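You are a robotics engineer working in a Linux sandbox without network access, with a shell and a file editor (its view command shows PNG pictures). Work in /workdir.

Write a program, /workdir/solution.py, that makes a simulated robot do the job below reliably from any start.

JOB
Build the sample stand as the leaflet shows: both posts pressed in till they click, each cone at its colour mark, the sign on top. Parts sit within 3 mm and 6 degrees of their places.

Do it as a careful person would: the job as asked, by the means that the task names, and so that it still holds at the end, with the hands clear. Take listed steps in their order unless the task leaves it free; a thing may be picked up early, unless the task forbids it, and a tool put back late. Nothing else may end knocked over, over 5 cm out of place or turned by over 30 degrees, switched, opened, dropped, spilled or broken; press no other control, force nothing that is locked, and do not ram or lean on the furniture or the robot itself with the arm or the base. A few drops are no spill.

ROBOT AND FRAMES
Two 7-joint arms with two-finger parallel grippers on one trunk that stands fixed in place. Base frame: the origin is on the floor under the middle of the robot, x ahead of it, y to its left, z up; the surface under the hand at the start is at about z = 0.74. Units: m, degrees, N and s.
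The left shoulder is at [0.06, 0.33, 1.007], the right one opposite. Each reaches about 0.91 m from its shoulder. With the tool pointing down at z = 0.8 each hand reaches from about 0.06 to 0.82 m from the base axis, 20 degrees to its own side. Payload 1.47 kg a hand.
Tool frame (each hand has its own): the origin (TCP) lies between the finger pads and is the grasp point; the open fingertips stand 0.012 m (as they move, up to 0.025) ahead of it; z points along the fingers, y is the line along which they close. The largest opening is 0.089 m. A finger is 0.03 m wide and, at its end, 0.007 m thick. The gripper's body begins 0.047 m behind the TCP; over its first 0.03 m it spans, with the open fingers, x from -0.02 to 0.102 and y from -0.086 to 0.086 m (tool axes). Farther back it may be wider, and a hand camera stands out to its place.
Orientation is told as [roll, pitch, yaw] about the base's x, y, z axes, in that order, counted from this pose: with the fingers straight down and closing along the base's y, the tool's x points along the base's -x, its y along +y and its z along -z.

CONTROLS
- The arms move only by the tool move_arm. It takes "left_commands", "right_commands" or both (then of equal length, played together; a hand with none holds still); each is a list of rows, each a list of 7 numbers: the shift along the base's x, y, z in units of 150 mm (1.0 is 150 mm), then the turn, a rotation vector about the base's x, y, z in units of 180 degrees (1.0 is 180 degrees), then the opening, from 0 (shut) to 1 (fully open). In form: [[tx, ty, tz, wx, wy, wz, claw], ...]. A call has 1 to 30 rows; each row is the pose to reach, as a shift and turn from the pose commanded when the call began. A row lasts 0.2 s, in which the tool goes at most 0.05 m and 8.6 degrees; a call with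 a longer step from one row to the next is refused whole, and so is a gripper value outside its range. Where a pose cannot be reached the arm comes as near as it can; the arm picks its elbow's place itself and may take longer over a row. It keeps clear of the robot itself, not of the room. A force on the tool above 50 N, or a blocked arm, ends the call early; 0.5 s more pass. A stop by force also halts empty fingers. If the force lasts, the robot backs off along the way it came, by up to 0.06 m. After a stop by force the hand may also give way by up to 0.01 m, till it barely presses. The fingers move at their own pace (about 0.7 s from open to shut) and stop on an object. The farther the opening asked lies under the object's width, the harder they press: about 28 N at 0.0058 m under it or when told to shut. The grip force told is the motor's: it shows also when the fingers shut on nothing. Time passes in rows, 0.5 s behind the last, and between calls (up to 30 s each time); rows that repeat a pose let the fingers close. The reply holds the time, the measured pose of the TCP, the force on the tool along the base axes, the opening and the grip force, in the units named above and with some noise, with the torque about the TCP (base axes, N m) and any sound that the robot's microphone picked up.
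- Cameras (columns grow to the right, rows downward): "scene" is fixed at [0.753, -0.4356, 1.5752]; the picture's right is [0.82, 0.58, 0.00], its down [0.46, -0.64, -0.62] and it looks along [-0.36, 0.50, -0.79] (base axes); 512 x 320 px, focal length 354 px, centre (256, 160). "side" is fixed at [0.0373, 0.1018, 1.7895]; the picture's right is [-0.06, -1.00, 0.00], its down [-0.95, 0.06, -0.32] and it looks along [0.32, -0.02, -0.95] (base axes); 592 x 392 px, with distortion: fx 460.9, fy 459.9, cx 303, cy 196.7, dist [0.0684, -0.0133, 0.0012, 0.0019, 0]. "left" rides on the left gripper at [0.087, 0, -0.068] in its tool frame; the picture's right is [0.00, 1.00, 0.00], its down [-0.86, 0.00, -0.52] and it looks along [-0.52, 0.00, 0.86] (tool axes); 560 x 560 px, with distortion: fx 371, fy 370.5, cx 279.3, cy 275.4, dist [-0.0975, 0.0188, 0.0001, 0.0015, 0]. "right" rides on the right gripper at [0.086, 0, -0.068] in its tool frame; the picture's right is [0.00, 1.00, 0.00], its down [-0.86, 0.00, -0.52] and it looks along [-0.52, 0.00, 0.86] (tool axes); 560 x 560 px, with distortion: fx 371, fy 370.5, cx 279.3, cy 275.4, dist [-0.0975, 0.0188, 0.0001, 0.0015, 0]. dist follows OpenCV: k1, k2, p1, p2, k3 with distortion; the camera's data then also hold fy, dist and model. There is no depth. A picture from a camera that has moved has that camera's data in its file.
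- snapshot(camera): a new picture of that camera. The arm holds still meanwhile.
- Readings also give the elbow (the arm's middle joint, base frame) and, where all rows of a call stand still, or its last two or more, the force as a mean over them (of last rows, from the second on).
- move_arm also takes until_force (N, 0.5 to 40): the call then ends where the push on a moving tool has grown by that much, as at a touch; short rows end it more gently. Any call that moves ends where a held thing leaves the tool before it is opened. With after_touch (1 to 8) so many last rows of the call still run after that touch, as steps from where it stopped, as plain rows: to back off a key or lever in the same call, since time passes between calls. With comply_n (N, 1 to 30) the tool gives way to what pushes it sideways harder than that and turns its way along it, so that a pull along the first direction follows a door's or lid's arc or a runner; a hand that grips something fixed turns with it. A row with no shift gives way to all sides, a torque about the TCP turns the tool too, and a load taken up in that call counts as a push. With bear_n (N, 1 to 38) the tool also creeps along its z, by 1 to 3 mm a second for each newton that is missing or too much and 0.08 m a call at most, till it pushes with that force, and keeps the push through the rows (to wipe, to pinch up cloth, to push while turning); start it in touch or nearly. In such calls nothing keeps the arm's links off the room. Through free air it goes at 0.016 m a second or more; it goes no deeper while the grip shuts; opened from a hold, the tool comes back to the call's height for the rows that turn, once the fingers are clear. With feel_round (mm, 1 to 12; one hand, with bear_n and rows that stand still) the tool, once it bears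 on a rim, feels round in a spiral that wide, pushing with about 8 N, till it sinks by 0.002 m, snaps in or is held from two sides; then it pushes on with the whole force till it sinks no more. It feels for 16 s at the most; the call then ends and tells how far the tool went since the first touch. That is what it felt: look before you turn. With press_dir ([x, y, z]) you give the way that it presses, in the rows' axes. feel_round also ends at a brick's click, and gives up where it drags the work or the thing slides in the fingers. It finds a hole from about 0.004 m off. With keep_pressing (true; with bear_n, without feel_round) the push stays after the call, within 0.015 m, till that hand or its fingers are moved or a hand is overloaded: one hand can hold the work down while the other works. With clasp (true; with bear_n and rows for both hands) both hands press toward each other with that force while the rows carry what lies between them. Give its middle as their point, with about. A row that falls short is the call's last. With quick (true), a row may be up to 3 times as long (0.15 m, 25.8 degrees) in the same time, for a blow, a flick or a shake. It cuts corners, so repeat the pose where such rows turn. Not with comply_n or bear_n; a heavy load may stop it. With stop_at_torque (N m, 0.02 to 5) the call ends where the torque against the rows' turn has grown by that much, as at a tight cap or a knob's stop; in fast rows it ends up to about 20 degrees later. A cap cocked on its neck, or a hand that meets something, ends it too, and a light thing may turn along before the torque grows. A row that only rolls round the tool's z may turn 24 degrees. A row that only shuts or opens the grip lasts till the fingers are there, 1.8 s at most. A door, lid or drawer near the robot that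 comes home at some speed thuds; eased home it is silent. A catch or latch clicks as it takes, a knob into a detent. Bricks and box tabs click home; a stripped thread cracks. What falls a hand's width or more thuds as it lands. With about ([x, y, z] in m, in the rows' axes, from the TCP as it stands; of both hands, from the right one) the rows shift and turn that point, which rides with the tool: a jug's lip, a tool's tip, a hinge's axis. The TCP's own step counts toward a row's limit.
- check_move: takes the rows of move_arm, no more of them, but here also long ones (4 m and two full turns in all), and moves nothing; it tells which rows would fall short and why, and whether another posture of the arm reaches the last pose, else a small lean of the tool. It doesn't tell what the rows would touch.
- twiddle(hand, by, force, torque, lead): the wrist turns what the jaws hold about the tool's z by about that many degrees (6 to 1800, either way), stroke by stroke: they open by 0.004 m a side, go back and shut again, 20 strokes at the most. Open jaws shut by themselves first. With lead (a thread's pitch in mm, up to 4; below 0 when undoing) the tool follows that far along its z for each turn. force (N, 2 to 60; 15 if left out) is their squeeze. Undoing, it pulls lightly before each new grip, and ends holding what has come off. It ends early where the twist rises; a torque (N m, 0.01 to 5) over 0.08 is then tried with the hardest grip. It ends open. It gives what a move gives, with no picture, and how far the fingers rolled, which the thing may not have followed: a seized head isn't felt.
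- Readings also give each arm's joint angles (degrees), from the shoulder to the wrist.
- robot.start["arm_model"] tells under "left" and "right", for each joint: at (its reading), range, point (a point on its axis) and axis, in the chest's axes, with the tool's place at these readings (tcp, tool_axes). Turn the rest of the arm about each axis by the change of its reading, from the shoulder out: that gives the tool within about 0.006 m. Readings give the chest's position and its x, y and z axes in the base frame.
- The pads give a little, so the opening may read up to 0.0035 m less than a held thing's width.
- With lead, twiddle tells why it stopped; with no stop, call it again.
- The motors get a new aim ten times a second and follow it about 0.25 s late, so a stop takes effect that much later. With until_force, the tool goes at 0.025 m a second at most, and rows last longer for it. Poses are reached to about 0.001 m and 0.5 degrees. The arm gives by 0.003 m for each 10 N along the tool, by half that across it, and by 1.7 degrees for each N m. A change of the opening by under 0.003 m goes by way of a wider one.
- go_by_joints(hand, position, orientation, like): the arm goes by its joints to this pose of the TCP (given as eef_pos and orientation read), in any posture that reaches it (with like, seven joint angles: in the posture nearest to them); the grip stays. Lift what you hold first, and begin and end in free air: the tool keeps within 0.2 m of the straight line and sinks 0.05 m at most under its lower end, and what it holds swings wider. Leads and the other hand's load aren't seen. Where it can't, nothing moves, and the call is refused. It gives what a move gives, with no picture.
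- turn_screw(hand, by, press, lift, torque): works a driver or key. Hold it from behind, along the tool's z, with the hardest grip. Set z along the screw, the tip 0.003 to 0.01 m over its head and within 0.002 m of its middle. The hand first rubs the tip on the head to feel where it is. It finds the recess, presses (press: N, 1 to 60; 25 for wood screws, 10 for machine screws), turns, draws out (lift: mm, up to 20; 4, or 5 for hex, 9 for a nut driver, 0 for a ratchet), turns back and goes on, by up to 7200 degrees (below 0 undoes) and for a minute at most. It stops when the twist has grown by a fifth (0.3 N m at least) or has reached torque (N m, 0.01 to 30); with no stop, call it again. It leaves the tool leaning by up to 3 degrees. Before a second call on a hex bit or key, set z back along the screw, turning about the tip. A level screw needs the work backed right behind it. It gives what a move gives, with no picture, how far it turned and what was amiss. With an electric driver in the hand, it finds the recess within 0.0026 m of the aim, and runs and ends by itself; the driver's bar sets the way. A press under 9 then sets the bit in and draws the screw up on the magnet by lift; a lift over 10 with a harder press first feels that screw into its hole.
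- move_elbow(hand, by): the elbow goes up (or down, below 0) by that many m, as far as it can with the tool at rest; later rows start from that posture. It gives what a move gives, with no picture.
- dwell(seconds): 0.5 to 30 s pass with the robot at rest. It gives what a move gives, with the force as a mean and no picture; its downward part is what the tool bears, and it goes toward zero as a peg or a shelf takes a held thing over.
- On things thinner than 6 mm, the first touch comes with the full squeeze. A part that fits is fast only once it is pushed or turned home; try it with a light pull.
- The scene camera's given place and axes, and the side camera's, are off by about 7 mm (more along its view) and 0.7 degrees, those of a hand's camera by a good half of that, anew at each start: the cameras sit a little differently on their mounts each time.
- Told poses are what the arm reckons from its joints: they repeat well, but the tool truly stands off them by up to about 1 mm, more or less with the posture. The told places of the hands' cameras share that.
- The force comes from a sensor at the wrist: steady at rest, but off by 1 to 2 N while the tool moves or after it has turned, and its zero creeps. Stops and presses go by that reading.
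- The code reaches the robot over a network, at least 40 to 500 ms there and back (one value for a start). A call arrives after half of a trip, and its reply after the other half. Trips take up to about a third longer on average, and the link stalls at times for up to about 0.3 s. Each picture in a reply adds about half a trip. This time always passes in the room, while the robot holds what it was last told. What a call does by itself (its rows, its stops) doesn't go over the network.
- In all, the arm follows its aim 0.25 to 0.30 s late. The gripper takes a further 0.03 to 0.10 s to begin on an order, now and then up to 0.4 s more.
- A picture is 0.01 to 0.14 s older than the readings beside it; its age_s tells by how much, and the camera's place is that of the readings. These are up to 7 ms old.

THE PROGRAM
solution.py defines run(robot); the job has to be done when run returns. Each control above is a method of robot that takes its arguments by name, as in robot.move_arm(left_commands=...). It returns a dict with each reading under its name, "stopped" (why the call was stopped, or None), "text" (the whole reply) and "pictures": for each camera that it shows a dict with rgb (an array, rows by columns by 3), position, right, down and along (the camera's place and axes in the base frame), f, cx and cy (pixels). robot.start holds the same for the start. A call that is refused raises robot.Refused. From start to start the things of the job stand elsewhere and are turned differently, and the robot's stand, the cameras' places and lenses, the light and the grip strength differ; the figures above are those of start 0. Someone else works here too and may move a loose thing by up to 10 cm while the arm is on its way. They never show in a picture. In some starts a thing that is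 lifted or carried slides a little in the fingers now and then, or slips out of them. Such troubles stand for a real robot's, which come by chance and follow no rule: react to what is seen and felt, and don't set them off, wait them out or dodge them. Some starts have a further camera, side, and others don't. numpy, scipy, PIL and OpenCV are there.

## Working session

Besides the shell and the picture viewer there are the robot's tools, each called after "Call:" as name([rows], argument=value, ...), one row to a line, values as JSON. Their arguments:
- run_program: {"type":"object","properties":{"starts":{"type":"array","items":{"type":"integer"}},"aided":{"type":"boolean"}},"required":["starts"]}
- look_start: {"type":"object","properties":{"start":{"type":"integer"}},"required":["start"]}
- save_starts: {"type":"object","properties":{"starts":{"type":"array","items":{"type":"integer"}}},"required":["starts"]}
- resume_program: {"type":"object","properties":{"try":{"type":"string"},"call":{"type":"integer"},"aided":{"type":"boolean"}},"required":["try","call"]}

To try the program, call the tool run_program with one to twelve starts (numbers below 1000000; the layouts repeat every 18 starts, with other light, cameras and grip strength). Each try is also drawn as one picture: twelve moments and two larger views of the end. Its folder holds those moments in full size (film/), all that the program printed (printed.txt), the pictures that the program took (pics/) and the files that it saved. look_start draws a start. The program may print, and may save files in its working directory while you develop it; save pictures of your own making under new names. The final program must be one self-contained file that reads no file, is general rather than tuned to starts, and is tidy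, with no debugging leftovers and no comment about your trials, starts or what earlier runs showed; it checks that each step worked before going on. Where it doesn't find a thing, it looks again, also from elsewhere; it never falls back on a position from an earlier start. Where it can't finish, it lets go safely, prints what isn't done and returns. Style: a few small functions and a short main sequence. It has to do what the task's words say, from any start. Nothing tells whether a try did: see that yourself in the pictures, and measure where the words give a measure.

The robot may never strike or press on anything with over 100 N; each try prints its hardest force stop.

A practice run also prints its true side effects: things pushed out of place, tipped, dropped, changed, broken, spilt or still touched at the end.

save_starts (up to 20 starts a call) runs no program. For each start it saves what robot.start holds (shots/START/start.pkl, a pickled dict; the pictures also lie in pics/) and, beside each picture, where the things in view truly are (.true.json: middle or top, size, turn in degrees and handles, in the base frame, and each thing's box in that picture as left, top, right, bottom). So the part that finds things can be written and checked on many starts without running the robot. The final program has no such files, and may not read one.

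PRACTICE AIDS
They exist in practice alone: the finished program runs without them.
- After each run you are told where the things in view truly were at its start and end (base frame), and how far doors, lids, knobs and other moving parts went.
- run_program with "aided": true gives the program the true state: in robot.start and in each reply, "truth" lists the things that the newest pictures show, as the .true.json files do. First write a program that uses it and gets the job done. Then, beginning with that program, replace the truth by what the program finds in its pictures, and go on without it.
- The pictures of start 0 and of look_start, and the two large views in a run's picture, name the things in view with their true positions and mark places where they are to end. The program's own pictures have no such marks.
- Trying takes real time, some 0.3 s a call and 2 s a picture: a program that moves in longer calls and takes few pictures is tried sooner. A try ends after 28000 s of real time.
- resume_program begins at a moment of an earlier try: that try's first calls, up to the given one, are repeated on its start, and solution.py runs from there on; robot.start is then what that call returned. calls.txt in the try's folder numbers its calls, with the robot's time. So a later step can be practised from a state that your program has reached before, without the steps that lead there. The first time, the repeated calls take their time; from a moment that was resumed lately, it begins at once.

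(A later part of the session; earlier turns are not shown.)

```bash
cd /workdir && cat src/c_arm.py src/d_cell.py
```

```text
# ---------------------------------------------------------------- moving

class Arm:
    """One arm with its gripper and its camera."""

    def __init__(self, robot, side):
        self.robot, self.side = robot, side
        self.outward = 1 if side == "left" else -1
        self.shoulder = np.array([0.06, 0.33 * self.outward, 1.007])
        self.home = pose((0.32, 0.47 * self.outward, 1.08), (0, 0, 75 * self.outward)) @ DOWN
        self.claw = 1.0
        self.part = self.grip = None  # what the fingers hold, and how
        self.mark_tints, self.sounds = [], ""
        told = self.read(robot.start)["pictures"][side]
        axes = Rotation.from_matrix(np.transpose([told["right"], told["down"], told["along"]]))
        self.mount = inv(self.tool) @ pose(told["position"], axes.as_rotvec(degrees=True))  # the camera in the tool's axes

    def read(self, reply):
        turn = Rotation.from_euler("xyz", reply[f"{self.side}_orientation"], degrees=True).as_rotvec(degrees=True)
        self.tool = pose(reply[f"{self.side}_eef_pos"], turn) @ DOWN
        self.opening = reply[f"{self.side}_opening"]
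        self.sounds += "".join(line for line in reply.get("text", "").splitlines() if "heard" in line)
        return reply

    def is_home(self):
        return apart(self.tool, self.home) < 0.02

    def look(self):
        data = self.robot.snapshot(camera=self.side)["pictures"][self.side]
        return Picture(data, self.tool, self.opening, self.mount)

    def bodies(self, tool):
        """The hand and what it holds, with the tool at this pose."""
        held = [Body(self.part.shape, tool @ self.grip.held)] if self.part else []
        return [hand(tool, self.opening)] + held

    def angles(self, tool):
        """The tool's lean, the bearing of the wrist from the shoulder, and the wrist's roll from that bearing."""
        lean = lean_of(-tool[:3, 2])
        upright = pose(turn=-lean) @ tool @ DOWN
        wrist = backed(tool, 0.247)[:3, 3] - self.shoulder
        bearing = np.degrees(np.arctan2(wrist[1], wrist[0]))
        return lean, bearing, (np.degrees(np.arctan2(upright[1, 0], upright[0, 0])) - bearing) % 360

    def stretch(self, tool):
        """The distance from the shoulder to the middle of the wrist, as a share of the arm's length."""
        wrist = backed(tool, 0.247)[:3, 3] - self.shoulder
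        return norm(wrist - 0.076 * unit(wrist - tool[:3, 2] * (wrist @ tool[:3, 2]))) / 0.625

    def way(self, waypoints, step=0.035, turn=7.5):
        """Poses on straight lines from the tool through the waypoints, with the wrist rolling the way that it can."""
        tools = []
        for start, end in zip([self.tool, *waypoints], waypoints):
            first, last = (np.r_[tool[:3, 3], lean, bearing + roll]
                           for tool in (start, end) for lean, bearing, roll in [self.angles(tool)])
            change = last - first
            count = int(max(norm(change[:3]) / step, (norm(change[3:6]) + abs(change[6])) / turn)) + 1
            tools += [pose(at[:3], at[3:6]) @ yawed(at[6]) @ DOWN for at in np.linspace(first, last, count + 1)[1:]]
        return tools

    def commands(self, tools):
        rows, turn = [], np.zeros(3)
        for tool in tools:
            shortest = turn_of(tool @ inv(self.tool))
            turn = min(shortest, shortest - 360 * unit(shortest), key=lambda onward: norm(onward - turn))
            rows.append([*(tool - self.tool)[:3, 3] / 0.15, *turn / 180, self.claw])
        return {f"{self.side}_commands": np.array(rows).tolist()}

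    def reaches(self, waypoints):
        try:
            return "fall short" not in self.robot.check_move(**self.commands(self.way(waypoints, 0.3, 45)))["text"]
        except self.robot.Refused:
            return False

    def play(self, tools, **options):
        """One call through these poses; tells whether it was stopped."""
        try:
            reply = self.read(self.robot.move_arm(**self.commands(tools), **options))
        except self.robot.Refused as refusal:
            raise Trouble(f"a move was refused ({refusal})")
        if self.part:
            self.part.pose = self.tool @ self.grip.held
            if self.opening < 0.5 * self.grip.width:
                self.part.lose()
                self.open(self.grip.width + 0.005)
                raise Trouble("it slipped out of the fingers")
        return bool(reply["stopped"])

    def move(self, *waypoints):
        """Goes through free air."""
        tools = self.way(waypoints) + [waypoints[-1]] * 2
        for some in np.array_split(tools, len(tools) // 22 + 1):
            if self.play(some) or apart(self.tool, some[-1]) > 0.01:
                raise Trouble("the arm did not get where it was sent")

    def feel_to(self, goal, force, step=0.002):
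        """Goes slowly to the goal, or till it touches something; tells whether it did touch."""
        tools = self.way([goal], step)
        return any(self.play(some, until_force=force) for some in np.array_split(tools, len(tools) // 30 + 1))

    def open(self, opening=FULL_OPENING):
        self.part, self.claw = None, min(1, opening / FULL_OPENING)
        if abs(self.opening - opening) > 0.002:
            self.play([self.tool])

    def grasp(self, part, grip):
        self.claw = 0
        self.play([self.tool])
        if not -max(0.008, 0.15 * grip.width) < self.opening - grip.width < 0.005 or self.opening < 0.5 * grip.width:
            raise Trouble("the fingers did not close on it")
        self.part, self.grip = part, grip._replace(width=self.opening)
        part.pose = self.tool @ grip.held

    def unwind(self):
        """Rises and goes aside by the joints, into a posture from which the whole table can be worked."""
        if self.tool[2, 3] < 1:
            self.feel_to(raised(self.tool, 1.05 - self.tool[2, 3]), 10, 0.005)
        self.open()
        for height in (0, 0.04, -0.04):
            with suppress(self.robot.Refused):
                return self.read(self.robot.go_by_joints(
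                    hand=self.side, position=[0.38, 0.40 * self.outward, 1.08 + height],
                    orientation=[0, 0, 45 * self.outward], like=[-10, -25, 0, 120, 0, 85, -145]))


def travel(arm, goal, obstacles):
    """Rises, crosses over at the lowest level that clears everything well, and comes down to the goal."""
    ways = []
    for level in np.arange(min(arm.tool[2, 3], goal[2, 3]), 1.16, 0.015):
        corners = [raised(tool, max(0, level - tool[2, 3])) for tool in (arm.tool, goal)]
        crossing = arm.way(corners, 0.015)[len(arm.way(corners[:1], 0.015)) - 1:]
        ways.append((min(min(lowest(body) - BOARD - 0.015, clearance(body, obstacles))
                         for tool in crossing for body in arm.bodies(tool)), corners))
        if ways[-1][0] > 0.015:
            break
    room, corners = max(ways, key=lambda way: way[0])
    if room < 0.003:
        raise Trouble("there is no free way")
    arm.move(*corners, goal)


# ---------------------------------------------------------------- the things on the table

# held: the part's pose in the tool's axes; passes: hand-overs that it needs before it can be seated
Grip = namedtuple("Grip", "held width passes")
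# least_share, least_views: what a sighting needs; rests: how it stands, and how it may lie; turns: those that leave it the same
# entry: how far over its seat it engages; aside: how far off it is held for the camera to see the stand
Kind = namedtuple("Kind", "shape least_share least_views rests turns grips entry aside", defaults=((), (), 0, 0))
ROUND, ENDWISE, LEANS = range(0, 360, 15), (0, 180), (0, 20, -20)


def grip_at(point, width, lean=0, depth=0.0, spin=0, roll=0, passes=0):
    """A grip across a part's y axis, rolled about its x axis, at a point that lies so deep ahead of the TCP."""
    tool = pose(point, (roll, 0, 0)) @ pose(turn=(0, lean, 0)) @ DOWN @ yawed(spin)
    return Grip(inv(backed(tool, depth)), width, passes)


def pickups(point, width, depth, leans=LEANS, square=0, roll=0, passes=1):
    """Grips for a part that has fallen; a hand that leans stays higher, and one that leans far has its camera on top."""
    return [grip_at(point, width, square + lean, depth + abs(lean) / 3600, spin, roll, passes)
            for lean in leans for spin in (0, 180) if abs(lean) < 30 or (lean < 0) == (spin > 0)]


def post_grips():
    grips = [grip_at((0, 0, height), 0.013, lean) for height in (0.0495, 0.068) for lean in LEANS]
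    for height in (-0.003, 0.019, 0.042, 0.065):
        grips += pickups((0, 0, height), 0.013, 0.019 + height / 40, square=93, passes=1 + (height > 0.03))
    for height in (-0.045, -0.068):
        grips += pickups((0, 0, height), 0.022, 0.017, square=93)
    return grips


def plate_grips():
    grips = [grip_at((along, 0, 0), 0.058, lean, depth)
             for along in (0.012, 0.05, -0.05) for lean in LEANS for depth in (0.01, 0.019)]
    return grips + pickups((0.1, 0, 0), 0.058, 0.019, (0, 20, 40)) + pickups((0.031, 0.026, 0), 0.008, 0, roll=-90)


def cone_grips():
    grips = [grip_at((0, 0, 0.045), 0.054, lean) for lean in LEANS]
    for height in (-0.012, -0.035, -0.052, 0.012, 0.035, 0.052):
        width = min(0.055, 0.047 + 0.22 * height)
        grips += pickups((0, 0, height), width, 0.0135, (*LEANS, 35, -35), square=84, passes=1 + (height > 0.03))
    return grips + pickups((0, 0, -0.035), 0.038, 0, (20, 40), square=180)


def sign_grips():
    grips = [grip_at((-0.038, 0, 0.017 + abs(lean) / 8000), 0.0043, lean) for lean in LEANS]
    for width, depth, roll in ((0.022, 0.02, 0), (0.012, 0.019, 90), (0.012, 0.019, -90)):
        grips += pickups((0.111, 0, -0.02), width, depth, (0, 20, 40), roll=roll)
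    return grips


def resting(height, yaws=(0,), turn=(0, 0, 0)):
    return [yawed(yaw) @ pose((0, 0, height), turn) for yaw in yaws]


BASES = Kind(BASE, 0.6, 0.6, [resting(0.01, range(0, 360, 8))])
LEAFLETS = Kind(LEAFLET, 0.6, 0.3, [resting(0.1305, range(-120, -59, 4))])
POSTS = Kind(POST, 0.42, 1.1, [resting(0.0855), resting(0.009, range(0, 360, 8), (0, 93, 0))],
             ROUND, post_grips(), entry=0.014)
PLATES = Kind(PLATE, 0.65, 1.1, [resting(0.014, range(0, 180, 6)), resting(0.029, range(0, 360, 6), (70, 0, 0))],
              ENDWISE, plate_grips(), entry=0.104, aside=0.135)
CONES = Kind(CONE, 0.5, 1.1, [resting(0.05), resting(0.0217, range(0, 360, 12), (0, 83.6, 0)) + resting(0.05, turn=(0, 180, 0)),
                              resting(0.04, range(0, 360, 18), (0, 45, 0)) + resting(0.04, range(0, 360, 18), (0, 125, 0))],
             ROUND, cone_grips(), entry=0.053)
SIGNS = Kind(SIGN, 0.5, 1.1, [resting(0.028, range(0, 180, 6)), resting(0.009, range(0, 360, 6), (96, 0, 0))],
             ENDWISE, sign_grips(), entry=0.014, aside=0.08)


class Thing:
    def __init__(self, name, kind, seat=None, mark=None):
        self.name, self.kind, self.shape, self.mark = name, kind, kind.shape, mark
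        self.seat = None if seat is None else pose(seat)  # in the base's axes
        self.pose, self.seated, self.clicked = None, False, False
        self.lost_at, self.blocked = None, []  # where it was last; where the fingertips met something on their way to it
        self.drawn = []  # from where it has been drawn into the open
        self.doubt = 0  # grows with each sighting that a closer look does not bear out

    def lose(self):
        if self.pose is not None:
            self.lost_at, self.pose = self.pose[:3, 3], None


class Cell:
    """The robot's arms, and what is known of the things around them."""

    def __init__(self, robot):
        self.arms = [Arm(robot, "left"), Arm(robot, "right")]
        self.base, self.leaflet = Thing("base", BASES), Thing("leaflet", LEAFLETS)
        self.posts = [Thing(f"post {i + 1}", POSTS, (x, 0, POST_LEVEL)) for i, x in enumerate(POST_PLACES)]
        self.plate, self.sign = Thing("hole plate", PLATES, (0, 0, PLATE_LEVEL)), Thing("sign", SIGNS, (0, 0, SIGN_LEVEL))
        self.cones = [Thing(f"cone {i + 1}", CONES, (x, 0, CONE_LEVEL), i) for i, x in enumerate(CONE_PLACES)]
        self.parts = [*self.posts, self.plate, *self.cones, self.sign]
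        self.things = [self.base, self.leaflet, *self.parts]
        self.boards = []  # the board that the kit lies on, once it is found

    def known(self, *without):
        return [thing for thing in self.things
                if thing not in without and (self.base if thing.seated else thing).pose is not None]

    def join(self, part):
        """From now on the part goes with the base; the posts and the plate become part of its shape."""
        part.seated = True
        for shape, members in ((BASE_WITH_POSTS, self.posts), (BASE_WITH_PLATE, [self.plate])):
            if part is members[-1]:
                self.base.shape, self.things = shape, [thing for thing in self.things if thing not in members]

    def other(self, arm):
        return self.arms[arm is self.arms[0]]

    def around(self, arm, *without):
        """What this arm must keep clear of."""
        other = self.other(arm)
        return self.known(arm.part, *without) + ([] if other.is_home() else [hand(other.tool, other.opening)])

    def seat(self, part):
        if self.base.pose is None:
            raise Trouble("the base is nowhere to be seen")
        return self.base.pose @ part.seat

    def put(self, thing, frame, weight=1.0):
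        """Notes where a thing is, with this weight if it has hardly moved; what sits in the base goes with the base."""
        if thing.pose is not None and abs(apply(frame - thing.pose, thing.shape.cloud)).max() < 0.004:
            frame = nudged(thing.pose, weight * np.r_[(frame - thing.pose)[:3, 3], turn_of(frame @ inv(thing.pose))])
        thing.pose = frame
        for part in self.parts:
            if part.seated:
                part.pose = self.seat(part)

    def arms_for(self, place):
        """The free arms, the nearer first; one that is out already counts as a little nearer."""
        free = [arm for arm in self.arms if not arm.part]
        return sorted(free, key=lambda arm: norm(arm.shoulder - place) + 0.12 * arm.is_home())

    def holders(self):
        return [arm for arm in self.arms if arm.part]

    def send(self, arm, goal):
        """Brings a hand to a pose high over the table; an empty one that does not get there starts anew from aside."""
        try:
            travel(arm, goal, self.around(arm))
        except Trouble:
            if arm.part:
                raise
            arm.unwind()
            travel(arm, goal, self.around(arm))

    def park(self, arm):
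        if not arm.is_home():
            self.send(arm, arm.home)


# ---------------------------------------------------------------- finding

VIEW_LEVEL = 1.05
SEARCH_SPOTS = [(0.48, 0.05), (0.48, 0.05), (0.35, 0.3), (0.55, 0.3), (0.58, -0.05),
                (0.55, -0.3), (0.4, -0.4), (0.33, -0.2), (0.3, 0)]


def view(cell, arm, spot, roll, slant=0.0, back=0.0):
    """A picture of a spot on the table from above; the hand stands slant, or as much as it must, toward the shoulder."""
    inward = unit((arm.shoulder - spot) * (1, 1, 0))
    yaw = np.degrees(np.arctan2(-inward[1], -inward[0])) + arm.outward * roll
    for pull in np.arange(slant, 0.8, 0.02):
        place = np.r_[(spot + pull * inward)[:2], VIEW_LEVEL]
        tool = pose(place, lean_of(unit(min(pull, 0.13) * inward + (0, 0, 0.29)))) @ yawed(yaw) @ DOWN @ pose((back, 0, 0))
        if arm.stretch(tool) < 0.95 and tool[0, 3] < 0.6:
            break
    cell.park(cell.other(arm))
    cell.send(arm, tool)
    arm.open()
    return arm.look()


def mark_of(arm, pictures, frame, screens):
    """The number of the base's mark whose colour a cone at this frame has."""
    wall = abs(CONE.cloud[:, 2]) < 0.04
    outward = unit(unit(CONE.cloud[wall] * (1, 1, 0)) - (0, 0, 0.11))
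    hue = tint(pictures, apply(frame, CONE.cloud[wall]), outward @ frame[:3, :3].T, screens)
    return None if hue is None else np.argmin(abs(np.array(arm.mark_tints) - hue))


def has_room(cell, thing, frame, others):
    """Whether a thing can be at this frame: not in the table nor in another thing; cones give way, the leaflet is hollow."""
    body, give = Body(thing.shape, frame), {LEAFLET: 0.02, CONE: 0.012}
    seats = [Body(part.shape, cell.seat(part)) for part in cell.parts if part.kind is thing.kind]
    if thing is cell.base or clearance(body, seats) < 0:
        others = [other for other in others if other.kind is thing.kind]
    return lowest(body) > TABLE - 0.016 and all(clearance(body, [other]) > -give.get(other.shape, 0.005) for other in others)


def accept(cell, arm, thing, pictures, sightings, others, least_share, least_views):
    """Takes the clearest sighting that can be this thing; tells whether there was one."""
    for sighting in sorted(sightings, key=lambda sighting: -sighting.share):
        enough = sighting.views > (least_views if sighting.share < 0.75 else min(least_views, 0.6))
        if sighting.share < least_share + thing.doubt or not enough or not has_room(cell, thing, sighting.pose, others):
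            continue
        mark = None if thing.mark is None else mark_of(arm, pictures, sighting.pose, others)
        if mark == thing.mark or mark is None and thing.pose is not None and apart(thing.pose, sighting.pose) < 0.02:
            cell.put(thing, levelled(sighting.pose), 0.1 if thing is cell.base else 1)
            return True
    return False


def confirm(cell, arm, thing, pictures):
    """Whether the pictures show the thing about where it was or, if it has been lost, in its seat."""
    if thing.pose is None and (thing.lost_at is None or thing.seat is None):
        return False
    others = cell.known(thing)
    frame, least_share = (cell.seat(thing), 0.55) if thing.pose is None else (thing.pose, thing.kind.least_share)
    return accept(cell, arm, thing, pictures, [track(pictures, thing.shape, frame, others)], others, least_share, 0.3)


def discover(cell, arm, things, pictures, finders):
    """Searches the pictures for things as they stand, lie or lean; a faint sighting of a fallen one is the last resort."""
    missing, sightings = list(things), defaultdict(list)
    for finder, way, kind in product(finders, range(3), (BASES, LEAFLETS, PLATES, SIGNS, POSTS, CONES)):
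        wanted = [thing for thing in missing if thing.kind is kind]
        if wanted and way < len(kind.rests) and kind.least_views < len(pictures):
            sightings[kind.shape] += finder(pictures, wanted[0].shape, kind.rests[way], cell.known(*missing))
            first, last = (finder, way) == (find_standing, 0), (finder, way + 1) == (finders[-1], len(kind.rests))
            least_share = max(kind.least_share, 0 if first else 0.58 if last else 0.72)
            for thing in wanted:
                if accept(cell, arm, thing, pictures, sightings[kind.shape], cell.known(*missing), least_share, kind.least_views):
                    missing.remove(thing)


def keep_track(cell, arm, besides, pictures):
    """Notes where the other loose things in the newest picture are; tells whether they are all where they were."""
    in_view = [thing for thing in cell.known(besides, cell.leaflet, cell.other(arm).part) if not thing.seated
               and pictures[-1].shows(apply(thing.pose, thing.shape.cloud), cell.known(thing)).mean() > 0.8]
    moved = [thing for thing in in_view if not confirm(cell, arm, thing, pictures[-1:])]
    discover(cell, arm, moved, pictures[-2:], [find_standing])
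    return not moved


def locate(cell, thing):
    """Looks where a thing was and then all over the table, till a further look confirms it; returns that picture."""
    last = thing.lost_at if thing.pose is None else thing.pose[:3, 3]
    spots = ([] if last is None else [last] * 3) + [np.r_[spot, TABLE] for spot in SEARCH_SPOTS]
    arm, pictures = cell.arms_for(spots[0])[0], []
    for _, roll in zip(range(16), cycle((50, 140, 200, 100))):
        if thing.pose is None and not spots:
            break
        spot = spots.pop(0) if thing.pose is None else thing.pose[:3, 3]
        if spot[1] * arm.outward < -0.25 and arm.mark_tints and not cell.other(arm).part:
            arm, pictures = cell.other(arm), []
        pictures = [*(pictures[-2:] if arm.mark_tints else []), view(cell, arm, spot, roll, back=0.06)]
        steady = thing is cell.base or keep_track(cell, arm, thing, pictures)
        if not confirm(cell, arm, thing, pictures[-1:]):
            thing.lose()
            discover(cell, arm, [thing], pictures, [find_standing, find_fallen] if thing in cell.parts else [find_standing])
        elif steady or len(pictures) > 1:
            return pictures[-1]
    raise Trouble(f"the {thing.name} is nowhere to be seen")


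def calibrate_camera(cell, arm):
    """Learns how the arm's camera sits on the hand and how the base's marks look in it; returns the pictures."""
    for _ in range(3):
        pictures = [view(cell, arm, cell.base.pose[:3, 3] + (ahead, outward * arm.outward, 0), roll, slant)
                    for ahead, outward, roll, slant in
                    ((0, -0.11, 40, 0), (0, 0, 100, 0.15), (0, 0.1, 210, 0.13), (-0.08, 0.03, 130, 0), (0.02, 0.12, 35, 0))]
        sightings = [track([picture], BASE, cell.base.pose, spread=RESTING) for picture in pictures]
        clear = [pair for pair in zip(pictures, sightings) if pair[1].share > 0.65 and pair[1].views > 0.5]
        if len(clear) >= 4:
            offset, base = calibrate(*zip(*clear))
            cell.put(cell.base, levelled(base), 0.5 if cell.other(arm).mark_tints else 1)
            arm.mount = arm.mount @ offset
            for picture in pictures:
                picture.camera = picture.camera @ offset
            patches = [apply(base, grid(0.002, 4) * (6, 1, 0) + mark.mean(0)) for mark in MARKS]
            arm.mark_tints = [tint(pictures, patch, (0, 0, 1)) for patch in patches]
            return pictures
        locate(cell, cell.base)
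    raise Trouble("the base does not show clearly")


def survey(cell):
    """Calibrates both cameras and finds every part."""
    for arm in cell.arms:
        arm.unwind()
    locate(cell, cell.base)
    for arm, likely in zip(cell.arms, ([*cell.posts, cell.plate], [*cell.cones, cell.sign])):
        pictures = calibrate_camera(cell, arm)
        if cell.leaflet.pose is None:
            discover(cell, arm, [cell.leaflet], pictures[::4], [find_standing])
        board = track(pictures, KIT_BOARD, cell.base.pose @ pose((0, -0.03, -0.016)), cell.known())
        cell.boards = [Body(KIT_BOARD, board.pose)] if board.share > 0.5 else cell.boards
        pictures = pictures[2:] + [view(cell, arm, cell.base.pose[:3, 3] + (0, 0.25 * arm.outward, 0), 90)]
        discover(cell, arm, likely, pictures, [find_standing])
    for part in cell.parts:
        if part.pose is None:
            locate(cell, part)
```

```bash
cd /workdir && cat src/e_task.py src/z_dev.py drop.py; ls runs | tail -20; ls runs/037_start45
```

```text
# ---------------------------------------------------------------- planning

TAKING_GAP, LEAVING_GAP = 0.009, 0.006  # between each pad and the part


def clear_opening(width, gap):
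    return min(FULL_OPENING, width + 2 * gap)


def holds(cell, arm, part, frame, grip, gap, rise):
    """The tool poses, with their costs and the handiest first, at which a hand has the part at this frame."""
    floor, options = min(BOARD, lowest(Body(part.shape, frame))) + 0.0005, []
    for tool in (frame @ yawed(turn) @ inv(grip.held) for turn in part.kind.turns):
        lean, _, roll = arm.angles(tool)
        stretch = max(arm.stretch(tool), arm.stretch(raised(tool, rise)))
        if norm(lean) > 50 or not 25 < roll < 335 or stretch > 1:
            continue
        hands = [hand(tool, grip.width), hand(tool, clear_opening(grip.width, gap))]
        room = min(clearance(body, cell.known(part)) for body in hands)
        if room > 0.002 and all(lowest(body) > floor and clearance(body, cell.boards) > -0.003 for body in hands):
            cost = norm(lean) / 15 + 20 * max(0, stretch - 0.9) + max(0, 0.02 - room) / 0.005
            options.append((cost + abs((arm.outward * roll) % 360 - 100) / 150, tool))
    return sorted(options, key=lambda option: option[0])


def seat_holds(cell, arm, part, grip):
    options = [] if grip.passes else holds(cell, arm, part, cell.seat(part), grip, LEAVING_GAP, part.kind.entry + 0.04)
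    return [tool for _, tool in options]


def tips(tool, width):
    """Where the fingertips are on their way round something this wide."""
    return apply(tool, [(0, side * (width / 2 + TAKING_GAP), 0.02) for side in (-1, 1)])


def setbacks(part, grip, tool):
    """How often the fingers have met something at about the places where they would go now."""
    return sum(norm(tips(tool, grip.width)[:, None] - met, axis=2).min(1).max() < 0.016 for met in part.blocked)


def second_grips(cell, taker, part, first):
    """The best grips that fit on the part beside the first one, each with its tool pose in the part's axes."""
    giving, options = hand(inv(first.held), clear_opening(first.width, LEAVING_GAP)), []
    for second in part.kind.grips:
        if 0 < second.passes < first.passes or seat_holds(cell, taker, part, second):
            for taking in (yawed(turn) @ inv(second.held) for turn in part.kind.turns):
                room = clearance(giving, [hand(taking, clear_opening(second.width, TAKING_GAP))])
                if room > 0.005 and giving.pose[:3, 2] @ taking[:3, 2] < 0.7:
                    awkward = abs(giving.pose[:3, 0] @ taking[:3, 1]) + 2 * abs(taking[2, 0])
                    options.append((3 * second.passes + awkward - 50 * room, second, taking))
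    return [option[1:] for option in sorted(options, key=lambda option: option[0])[:8]]


def meetings(cell, giver, part, first):
    """Yields ways to pass a part on in the air: the giver's tool pose, and the other hand's grip and tool pose."""
    taker, giving = cell.other(giver), inv(first.held)
    for second, taking in second_grips(cell, taker, part, first):
        toward, down = unit(giving[:3, 2] - taking[:3, 2]), unit(giving[:3, 2] + taking[:3, 2])
        between = np.eye(4)
        between[:3] = np.transpose([np.cross(toward, -down), toward, -down, (giving + taking)[:3, 3] / 2])
        for height, x, y, swing in product(np.arange(0.9, 1.07, 0.04), (0.45, 0.35), (0, 0.12, -0.12), (0, 25, -25)):
            frame = pose((x, y, height), (0, 0, 90 + 90 * giver.outward + swing)) @ inv(between)
            tools = {giver: frame @ giving, taker: frame @ taking}
            bodies = [Body(part.shape, frame), *(hand(tool, FULL_OPENING) for tool in tools.values())]
            if (all(30 < arm.angles(tool)[2] < 330 and 0.42 < arm.stretch(tool) < 0.95 for arm, tool in tools.items())
                    and all(lowest(body) > BOARD + 0.05 and clearance(body, cell.known(part)) > 0.025 for body in bodies)):
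                yield tools[giver], second, tools[taker]
                break


def plan_pick(cell, part):
    """The arm, grip and tool pose to take the part with, such that this hand can seat it or pass it on; else None."""
    picks = [((setbacks(part, grip, tool), max(passing, grip.passes), cost + 2 * rank + number / 20), arm, grip, tool)
             for rank, arm in enumerate(cell.arms_for(part.pose[:3, 3]))
             for number, grip in enumerate(part.kind.grips)
             for cost, tool in holds(cell, arm, part, part.pose, grip, TAKING_GAP, 0.06)[:7:3]
             for passing in {bool(grip.passes), True}]
    for (_, passing, _), arm, grip, tool in sorted(picks, key=lambda pick: pick[0]):
        onward = [way[0] for way in meetings(cell, arm, part, grip)] if passing else seat_holds(cell, arm, part, grip)
        for goal in onward[:4:3]:
            cell.park(cell.other(arm))
            if arm.reaches([backed(tool, 0.06), tool, raised(tool, 0.06), raised(goal, 0.05), goal]):
                return arm, grip, tool
    return None


# ---------------------------------------------------------------- handling

def aim(cell, arm, part, held):
    """Looks at the part from close by; returns the tool pose at which the hand has it in this way."""
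    sighting = track([arm.look()], part.shape, part.pose, cell.around(arm, part))
    if sighting.share < 0.85 * part.kind.least_share:
        part.doubt = min(0.12, part.doubt + 0.04)
        raise Trouble("it is no longer where it was")
    spin = turn_of(inv(part.pose) @ sighting.pose)[2] if part.kind.turns is ROUND else 0
    part.pose = levelled(sighting.pose) @ yawed(-spin)
    return part.pose @ inv(held)


def take(cell, arm, part, grip, tool):
    """Closes the fingers on the part, after feeling that their tips have room to do so."""
    held, opening = inv(tool) @ part.pose, clear_opening(grip.width, TAKING_GAP)
    spare = finger_length(grip.width) - finger_length(opening) + 0.002
    travel(arm, backed(tool, 0.06), cell.around(arm))
    arm.open(opening)
    try:
        tool = aim(cell, arm, part, held)
        arm.feel_to(backed(tool, 0.055), 5)
        touched = arm.feel_to(backed(tool, -spare), 4, 0.004)
        tool = aim(cell, arm, part, held)
        short = max(0, (inv(arm.tool) @ tool)[2, 3] + spare * touched)
        part.blocked.append(tips(tool, grip.width))  # stands unless the grasp works
        if short > min(0.003 + 0.002 * len(part.blocked), 0.011) or arm.feel_to(backed(tool, short), 8):
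            raise Trouble("the fingers met something on their way")
        arm.grasp(part, grip._replace(held=raised(held, short)))
    except Trouble:
        let_go(arm, opening)
        raise
    part.clicked, part.blocked, part.drawn, part.doubt = False, [], [], 0


def touches(cell, arm, part, shift):
    """Yields tool poses with the shut fingertips just over the part, from which they have room to draw it by this shift."""
    cloud = apply(part.pose, part.shape.cloud[part.shape.cloud[:, part.shape.long_axis].argsort()])
    tops = [piece[piece[:, 2].argmax()] for piece in np.array_split(cloud, 9)]
    heading = yawed(np.degrees(np.arctan2(shift[1], shift[0])))
    for lean, top, yaw in product((0, 30), sorted(tops, key=lambda top: norm(top - part.pose[:3, 3])), (0, 180, 90, 270)):
        tool = backed(pose(top + (0, 0, 0.012)) @ heading @ pose(turn=(0, lean, 0)) @ yawed(yaw) @ DOWN, finger_length(0))
        way = [raised(tool, 0.05), raised(tool, -0.01), pose(shift) @ tool]
        if (25 < arm.angles(tool)[2] < 335 and arm.stretch(tool) < 1
                and all(clearance(hand(at, 0), cell.known(part)) > 0.002 for at in way) and arm.reaches(way)):
            yield tool


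def room_ahead(cell, part, shift):
    """How much room the part has on its way along this shift and beyond."""
    bodies = [Body(part.shape, pose(share * shift) @ part.pose) for share in (0.25, 0.5, 1, 2)]
    return (sum(clearance(body, cell.known(part)) for body in bodies)
            + 10 * sum(min(0, clearance(body, cell.boards) + 0.002) for body in bodies[:3]))


def draw_out(cell, part):
    """Draws a part that the fingers cannot get round into the open, with the shut fingertips on top of it."""
    shifts = sorted(circle(0.045, 0, sides=12), key=lambda shift: -room_ahead(cell, part, shift))
    shift = shifts[sum(apart(earlier, part.pose) < 0.015 for earlier in part.drawn) % 6]
    part.drawn.append(part.pose)
    for arm in cell.arms_for(part.pose[:3, 3]):
        cell.park(cell.other(arm))
        for tool in touches(cell, arm, part, shift):
            travel(arm, raised(tool, 0.05), cell.around(arm))
            arm.open(0)
            if arm.feel_to(raised(tool, -0.02), 3, 0.003):
                arm.play([arm.tool] * 3 + arm.way([pose(shift) @ arm.tool], 0.003), bear_n=4, press_dir=[0, 0, -1], comply_n=12)
            return arm.move(raised(arm.tool, 0.06))
    raise Trouble("the fingers cannot get at it")


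def let_go(arm, opening):
    """Opens the fingers and draws the hand back."""
    arm.open(opening)
    arm.move(backed(arm.tool, 0.05))


def lift(cell, arm):
    """Lifts what the hand holds, after drawing it out from under the leaflet if it lies there."""
    if cell.leaflet.pose is not None and clearance(arm.part, [cell.leaflet]) < 0:
        away = unit((arm.part.pose - cell.leaflet.pose)[:3, 3] * (1, 1, 0))
        arm.feel_to(pose(0.035 * away + (0, 0, 0.008)) @ arm.tool, 8)
    arm.move(raised(arm.tool, 0.04))


def check_load(arm):
    """Measures how the part lies in the fingers now; returns the picture."""
    picture = arm.look()
    sighting = track_held(picture, arm.part.shape, arm.part.pose, 5 if arm.part.kind is CONES else 0)
    if sighting.share < arm.part.kind.least_share:
        raise Trouble("it does not lie properly in the fingers")
    arm.part.pose, arm.grip = sighting.pose, arm.grip._replace(held=inv(arm.tool) @ sighting.pose)
    return picture


def hand_over(cell, giver, part):
    """Passes the part to the other hand, in a grip that can seat it."""
    taker = cell.other(giver)
    for giving, grip, taking in meetings(cell, giver, part, giver.grip):
        if giver.reaches([raised(giver.tool, 0.04), giving, backed(giving, 0.05)]):
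            held = inv(taking) @ giving @ giver.grip.held
            travel(giver, giving, cell.around(giver))
            check_load(giver)
            taking = part.pose @ inv(held)
            if taker.reaches([backed(taking, 0.06), taking]):
                take(cell, taker, part, grip, taking)
                return let_go(giver, clear_opening(giver.opening, LEAVING_GAP))
    raise Trouble("it cannot be passed to the other hand")


def measure_stand(cell, picture, weight):
    sighting = track([picture], cell.base.shape, cell.base.pose, cell.known(cell.base))
    if sighting.share > 0.5:
        cell.put(cell.base, levelled(sighting.pose), weight)
    elif sighting.views > 0.1:
        locate(cell, cell.base)
        raise Trouble("the base was not where it had been")


def insert(arm, part, goal):
    """Lowers the part into its seat, trying a little to each side where it catches; tells whether it got there."""
    start, arm.sounds = arm.tool, ""
    for tried, shift in enumerate([np.zeros(3), *circle(0.002, 0, sides=6)]):
        line = pose(shift) @ start
        if tried:
            arm.feel_to(raised(line, (arm.tool - line)[2, 3] + 0.005), 8)
        arm.feel_to(raised(line, (goal - line)[2, 3] - 0.005), 4)
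        if (arm.tool - goal)[2, 3] < 0.004:
            return True
    return False


def press_home(arm):
    """Presses a post down till it is heard to click."""
    for force in (8, 14):
        if "snap" not in arm.sounds:
            arm.feel_to(raised(arm.tool, -0.006), force, 0.001)
    arm.part.clicked = "snap" in arm.sounds


def fit_in(cell, arm, part, tool):
    """Carries the held part to the stand, lines it up by what the camera shows, lowers it and lets go."""
    entry, front = part.kind.entry, cell.base.pose[:3, 1] * -np.sign(cell.base.pose[0, 1])
    turned = inv(cell.base.pose) @ tool @ arm.grip.held
    travel(arm, pose(part.kind.aside * front) @ raised(tool, entry + 0.02), cell.around(arm))
    measure_stand(cell, check_load(arm), 0.4 if part.kind.aside else 0.7)
    seat = cell.base.pose @ turned
    if part.kind.aside:
        arm.move(raised(seat @ inv(arm.grip.held), entry + 0.02))
        check_load(arm)
    arm.move(raised(seat @ inv(arm.grip.held), entry + 0.005))
    if not insert(arm, part, seat @ inv(arm.grip.held)):
        arm.move(raised(arm.tool, max(0.02, entry + 0.02 - (part.pose - seat)[2, 3])))
        raise Trouble("it caught on its way in")
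    if part.kind is POSTS:
        press_home(arm)
    let_go(arm, clear_opening(arm.opening, LEAVING_GAP))


def rest_holds(cell, arm, place):
    """Yields tool poses that put the held part at this place or, failing that, down somewhere else."""
    part = arm.part
    elsewhere = [pose((*spot, BOARD)) @ rest for spot in SEARCH_SPOTS for rests in part.kind.rests for rest in rests[::4]]
    for frame in [place, *elsewhere]:
        if frame is place or clearance(Body(part.shape, frame), cell.known(part)) > 0.02:
            for _, tool in holds(cell, arm, part, frame, arm.grip, LEAVING_GAP, 0.05)[:1]:
                if arm.reaches([raised(tool, 0.05), tool]):
                    yield tool


def set_aside(cell, arm, place):
    """Sets the held part down gently, at this place if the hand can."""
    tool = next(rest_holds(cell, arm, place), arm.tool)
    try:
        travel(arm, raised(tool, BOARD + 0.05 - lowest(Body(arm.part.shape, tool @ arm.grip.held))), cell.around(arm))
    finally:
        if arm.part:
            arm.feel_to(raised(arm.tool, TABLE - 0.003 - lowest(arm.part)), 3, 0.003)
        let_go(arm, clear_opening(arm.opening, LEAVING_GAP))


def deliver(cell, arm, part):
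    """One try to seat the held part, or else to pass it to the other hand."""
    cell.park(cell.other(arm))
    check_load(arm)
    for tool in seat_holds(cell, arm, part, arm.grip)[:6]:
        if arm.reaches([raised(tool, part.kind.entry + 0.04), tool]):
            return fit_in(cell, arm, part, tool)
    hand_over(cell, arm, part)


def move_part(cell, part, aside=None):
    """Takes the part and brings it into its seat, or to a place aside; what cannot be seated is set down again."""
    part.seated, origin = False, part.pose
    pick = plan_pick(cell, part)
    if pick is None or len(part.blocked) > 2 * len(part.drawn) + 2:
        return draw_out(cell, part)
    arm, grip, tool = pick
    take(cell, arm, part, grip, tool)
    try:
        lift(cell, arm)
        for _ in range(6 if aside is None else 0):
            for arm in cell.holders():
                attempt(part, deliver, cell, arm, part)
    finally:
        for arm in cell.holders():
            set_aside(cell, arm, origin if aside is None else aside)


def attempt(part, step, *arguments):
    try:
        step(*arguments)
    except Trouble as trouble:
        print(f"{part.name}: {trouble}")


def is_seated(cell, part):
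    error = inv(cell.seat(part)) @ part.pose
    return (norm(error[:2, 3]) < 0.004 and abs(error[2, 3]) < 0.005 and norm(lean_of(error[:3, 2])) < 5
            and (part.kind.turns is ROUND or abs(error[0, 1]) < 0.05) and (part.clicked or part.kind is not POSTS))


def is_centred(cell, cone, picture, tolerance):
    """Whether a cone stands in the middle of its hole, measured against the stand in the same picture."""
    seat = track([picture], cell.base.shape, cell.base.pose, cell.known(cell.base)).pose @ cone.seat
    level = raised(cone.pose, (seat - cone.pose)[2, 3])
    return apart(fit([picture], CONE, level, (0.003, 0.003, 0.0007, 2, 2, 1), cell.known(cone)).pose, seat) < tolerance


def is_in_place(cell, part, tolerance):
    """Looks at a part; tells whether it is in its seat."""
    part.seated = False
    picture = locate(cell, part)
    if is_seated(cell, part) and (part.kind is not CONES or is_centred(cell, part, picture, tolerance)):
        cell.join(part)
    return part.seated


def mount(cell, part):
    """Works on a part till a look at it shows it in its seat."""
    tries = 0
    while not is_in_place(cell, part, min(0.002 + 0.0005 * tries, 0.004)):
        if tries == 12:
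            raise Trouble(f"the {part.name} could not be put in its place")
        if tries:
            locate(cell, cell.base)
        attempt(part, move_part, cell, part)
        tries += 1


def build(cell):
    """The leaflet's steps; the sign comes off again if a last look shows that a cone has been disturbed."""
    cones, spare_place = sorted(cell.cones, key=lambda cone: cone.pose[2, 2] > 0.9), cell.sign.pose  # lying ones first
    for part in [*cell.posts, cell.plate, *cones]:
        mount(cell, part)
    for again in range(3):
        if again:
            attempt(cell.sign, move_part, cell, cell.sign, spare_place)
        for part in [*cones, cell.sign]:
            mount(cell, part)
        if all(is_in_place(cell, cone, 0.003) for cone in cones):
            return
    raise Trouble("a cone does not stay in its place")


def run(robot):
    cell = Cell(robot)
    try:
        survey(cell)
        build(cell)
        print("The stand is built.")
    except Exception as trouble:
        print(f"Stopped: {trouble}. Not in place:", ", ".join(part.name for part in cell.parts if not part.seated))
    try:
        for arm in cell.arms:
            cell.park(arm)
    except Trouble as trouble:
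        print(f"The hands could not be parked: {trouble}.")


# ================================================================ development hooks
import pickle as _pk, time as _tm, traceback as _tb
_log = open("log.txt", "w"); _txt = open("text.txt", "w"); _rec = []; _st = {"pic": 0, "calls": 0, "clock": 0, "truth": {}}
def L(*a): print(f"[{_st['calls']} {_st['clock']:.0f}s cpu{_tm.process_time():.0f}]", *a, file=_log, flush=True)
def fm(T): return f"({T[0,3]:.4f},{T[1,3]:.4f},{T[2,3]:.4f}) tilt{norm(lean_of(T[:3,2])):.1f} yaw{np.degrees(np.arctan2(T[1,0],T[0,0])):.1f}"
class _Robot:
    def __init__(s, r): s.r = r; s.start = r.start; s.Refused = r.Refused
    def __getattr__(s, name):
        def call(**kw):
            _st["calls"] += 1
            try: r = getattr(s.r, name)(**kw)
            except s.r.Refused as e: L(name, "REFUSED", e); raise
            _st["clock"] = r.get("clock", _st["clock"]); _txt.write(f"--- {_st['calls']} {name}\n" + "\n".join(l for l in r["text"].split("\n") if not l.startswith("chest")) + "\n"); _txt.flush()
            if name == "check_move":
                if "fall short" in r["text"]: L("check", r["text"][:260].replace("\n", " "))
            elif name != "snapshot":
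                h = kw.get("hand") or ("left" if "left_commands" in kw else "right")
                ex = [l[:330 if "feel_round" in kw else 60] for l in r["text"].split("\n") if not l.startswith(("left", "right", "chest", "clock"))]
                L(" ", h[0], len(kw.get(h + "_commands", [])), {k: v for k, v in kw.items() if "commands" not in k and k not in ("like", "hand", "press_dir")} or "", r[h + "_eef_pos"], r[h + "_orientation"], "F", r[h + "_wrist_force"], "w", r[h + "_opening"], *ex)
            return r
        return call
_look = Arm.look
def _look2(s):
    r = s.robot.snapshot(camera=s.side); d = r["pictures"][s.side]; _st["pic"] += 1
    p = Picture(d, s.tool, s.opening, s.mount); p.n = _st["pic"]
    _rec.append(dict(n=p.n, data={**{k: v for k, v in d.items() if k != "rgb"}, "png": cv2.imencode(".png", np.asarray(d["rgb"]))[1]}, tool=s.tool, opening=s.opening, mount=s.mount, side=s.side, truth=r.get("truth"),
                     known=[(t.name, t.pose, t.seated) for t in [_st["cell"].base, _st["cell"].leaflet, *_st["cell"].parts] if t.pose is not None], load=s.part and s.grip.held))
    L("  picture", p.n); return p
Arm.look = _look2
_names = {id(v): k for k, v in list(globals().items()) if isinstance(v, Shape)}
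def _wrap(name, before=None, after=None):
    f = globals()[name]
    def g(*a, **k):
        if before: L(name, before(*a, **k))
        try: r = f(*a, **k)
        except Trouble as t: L(name, "TROUBLE", t); raise
        if after and after(r, *a, **k) != []: L(name, "->", after(r, *a, **k))
        return r
    globals()[name] = g
def _sg(s): return f"{fm(s.pose)} share {s.share:.2f} views {s.views:.1f}"
_wrap("track", after=lambda r, P, sh, *a, **k: f"{_names[id(sh)]} {_sg(r)}")
_wrap("track_held", after=lambda r, p, sh, f, k: f"{_names[id(sh)]} {_sg(r)} moved(tool) {((inv(p.fingers.pose) @ (r.pose - f))[:3, 3] * 1e3).round(1)} {(p.fingers.pose[:3, :3].T @ turn_of(r.pose @ inv(f))).round(1)}")
_wrap("calibrate", after=lambda r, *a: f"{(r[0][:3, 3] * 1e3).round(1)} {turn_of(r[0]).round(2)} {fm(r[1])}")
_wrap("accept", after=lambda r, c, a, t, P, S, *x: S and f"{t.name} {r and fm(t.pose)} of " + " ".join(f"{s.share:.2f}/{s.views:.1f}" for s in sorted(S, key=lambda s: -s.share)[:5]))
_wrap("mount", before=lambda c, p, *a: "=========== " + p.name)
_wrap("plan_pick", after=lambda r, c, p: r and f"{r[0].side} grip {[g is r[1] for g in p.kind.grips].index(True)} {fm(r[2] @ DOWN)}")
_wrap("hand_over", before=lambda *a: "")
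_wrap("insert", before=lambda a, p, g, *x: f"goal {fm(g @ DOWN)} off {((a.tool - g)[:3, 3] * 1e3).round(1)} {turn_of(a.tool @ inv(g)).round(2)}", after=lambda r, a, p, g, *x: f"{r} off {((a.tool - g)[:3, 3] * 1e3).round(1)} {turn_of(a.tool @ inv(g)).round(2)}")
_wrap("is_seated", after=lambda r, c, p: f"{r} {((inv(c.seat(p)) @ p.pose)[:3, 3] * 1e3).round(1)}")
_wrap("mark_of", after=lambda r, a, *x: f"{r}")
_wrap("tint", after=lambda r, *x: r and round(float(r), 2))
_wrap("measure_stand", after=lambda r, c, *p: fm(c.base.pose))
_wrap("is_centred", after=lambda r, *a: f"{r}")
for _n in ("draw_out", "take", "fit_in", "locate", "set_aside", "travel"): _wrap(_n)
_cell_init = Cell.__init__
def _ci(s, r): _cell_init(s, r); _st["cell"] = s
Cell.__init__ = _ci
_run = run
_survey, _mnt = survey, mount
def _tbw(f):
    def g(*a):
        try: return f(*a)
        except Trouble: raise
        except Exception: L(_tb.format_exc()); print(_tb.format_exc()[-900:]); raise
    return g
survey, mount = _tbw(survey), _tbw(mount)
def run(robot):
    try: _run(_Robot(robot))
    except Exception: L(_tb.format_exc()); print(_tb.format_exc()[-900:])
    finally:
        _pk.dump(_rec, open("rec.pkl", "wb")); print("calls", _st["calls"], "pictures", _st["pic"], "clock", _st["clock"], "cpu", round(_tm.process_time()))

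# ---- practice only: lets parts fall during the carry
import os as _os
_rng = np.random.default_rng(list(_os.urandom(8))); _dropped = set(); _DROP = {"post": 0.4, "hole": 0.7, "cone": 0.55, "sign": 0.9}
_commands = Arm.commands; _fit_in = fit_in; _travel = travel
def fit_in(cell, arm, part, tool):
    if part.name not in _dropped:
        _dropped.add(part.name); _st["drop"] = _rng.uniform(0.2, 1.0) if _rng.random() < _DROP[part.name[:4]] else None
    return _fit_in(cell, arm, part, tool)
_move = Arm.move
def _move2(s, *w):
    f = _st.pop("drop", None)
    if f is not None and s.part:
        tools = (s.way(w) + [w[-1]] * 2); k = min(int(f * (len(tools) - 2)), 21); tools = (tools + [w[-1]] * 3)[:k + 4]
        rows = s.commands(tools)[f"{s.side}_commands"]
        for r in rows[max(0, k - 1):k + 2]: r[6] = min(1, (s.opening + 0.02) / FULL_OPENING)
        L("DROP", s.part.name, round(f, 2), fm(tools[k] @ s.grip.held)); print("DROP", s.part.name, round(f, 2), end="; ")
        s.read(s.robot.move_arm(**{f"{s.side}_commands": rows})); s.play([s.tool])
    return _move(s, *w)
Arm.move = _move2
_insert = insert; _missed = set()
def insert(arm, part, goal):
    if part.name not in _missed and part.kind is not CONES and _rng.random() < 0.15:
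        a = _rng.uniform(0, 6.3); d = 0.0024 * np.array([np.cos(a), np.sin(a), 0]); L("MISS", d); print("MISS", part.name, end="; ")
        arm.move(pose(d) @ arm.tool)
    _missed.add(part.name)
    return _insert(arm, part, goal)
029_start33
030_start26
031_start33
032_start33
033_start33
034_start33
035_start34
035_start35
035_start36
035_start37
035_start38
035_start39
035_start40
035_start41
035_start42
035_start43
035_start44
035_start45
036_start40
037_start45
calls.txt
film
film.png
log.txt
pics
printed.txt
rec.pkl
solution.py
text.txt
```

```bash
cd /workdir && cat t46.py; grep -n -A14 -- "--- 85 \|--- 86 " runs/037_start45/text.txt | cut -c1-220 | head -50; python t46.py 037_start45 21 22 23 24; grep -n "heard" runs/037_start45/text.txt | head
```

```text
from dv import *
run=sys.argv[1]; R=rec(run); ns=[int(a) for a in sys.argv[2:]]
sheet([draw(R[n],[],1,label=str(n)) for n in ns],3,s=0.8)
1089:--- 85 move_arm
1090-clock: 748.0
1091-left_eef_pos: [0.3194, 0.4697, 1.0795]
1092-left_orientation: [0.2, -0.1, 75.2]
1093-left_wrist_force: [0.1, 0.0, 0.1]
1094-left_mean force: [0.14, 0.03, 0.15]
1095-left_ft_torque: [-0.01, 0.02, -0.01]
1096-left_opening: 0.06
1097-left_finger_force: 0.0
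1098-left_joint angles: [27.8, -48.2, -34.8, 128.5, -25.3, 93.8, -103.6]
1099-left_elbow: [-0.0941, 0.4451, 1.2341]
1100-right_eef_pos: [0.3428, -0.2836, 0.9085]
1101-right_orientation: [0.3, -0.1, -87.6]
1102-right_wrist_force: [-0.3, 0.0, -0.2]
1103-right_mean force: [0.07, 0.04, -0.33]
--
1110:--- 86 move_arm
1111-clock: 749.1
1112-left_eef_pos: [0.3194, 0.4697, 1.0795]
1113-left_orientation: [0.2, -0.1, 75.2]
1114-left_wrist_force: [0.2, 0.2, 0.1]
1115-left_mean force: [0.15, 0.11, 0.14]
1116-left_ft_torque: [-0.03, 0.03, -0.01]
1117-left_opening: 0.06
1118-left_finger_force: 0.0
1119-left_joint angles: [27.8, -48.2, -34.8, 128.5, -25.3, 93.8, -103.6]
1120-left_elbow: [-0.0941, 0.4451, 1.2341]
1121-right_eef_pos: [0.3428, -0.2836, 0.9085]
1122-right_orientation: [0.3, -0.1, -87.6]
1123-right_wrist_force: [-0.1, 0.0, -0.2]
1124-right_mean force: [-0.19, -0.08, -0.18]
```

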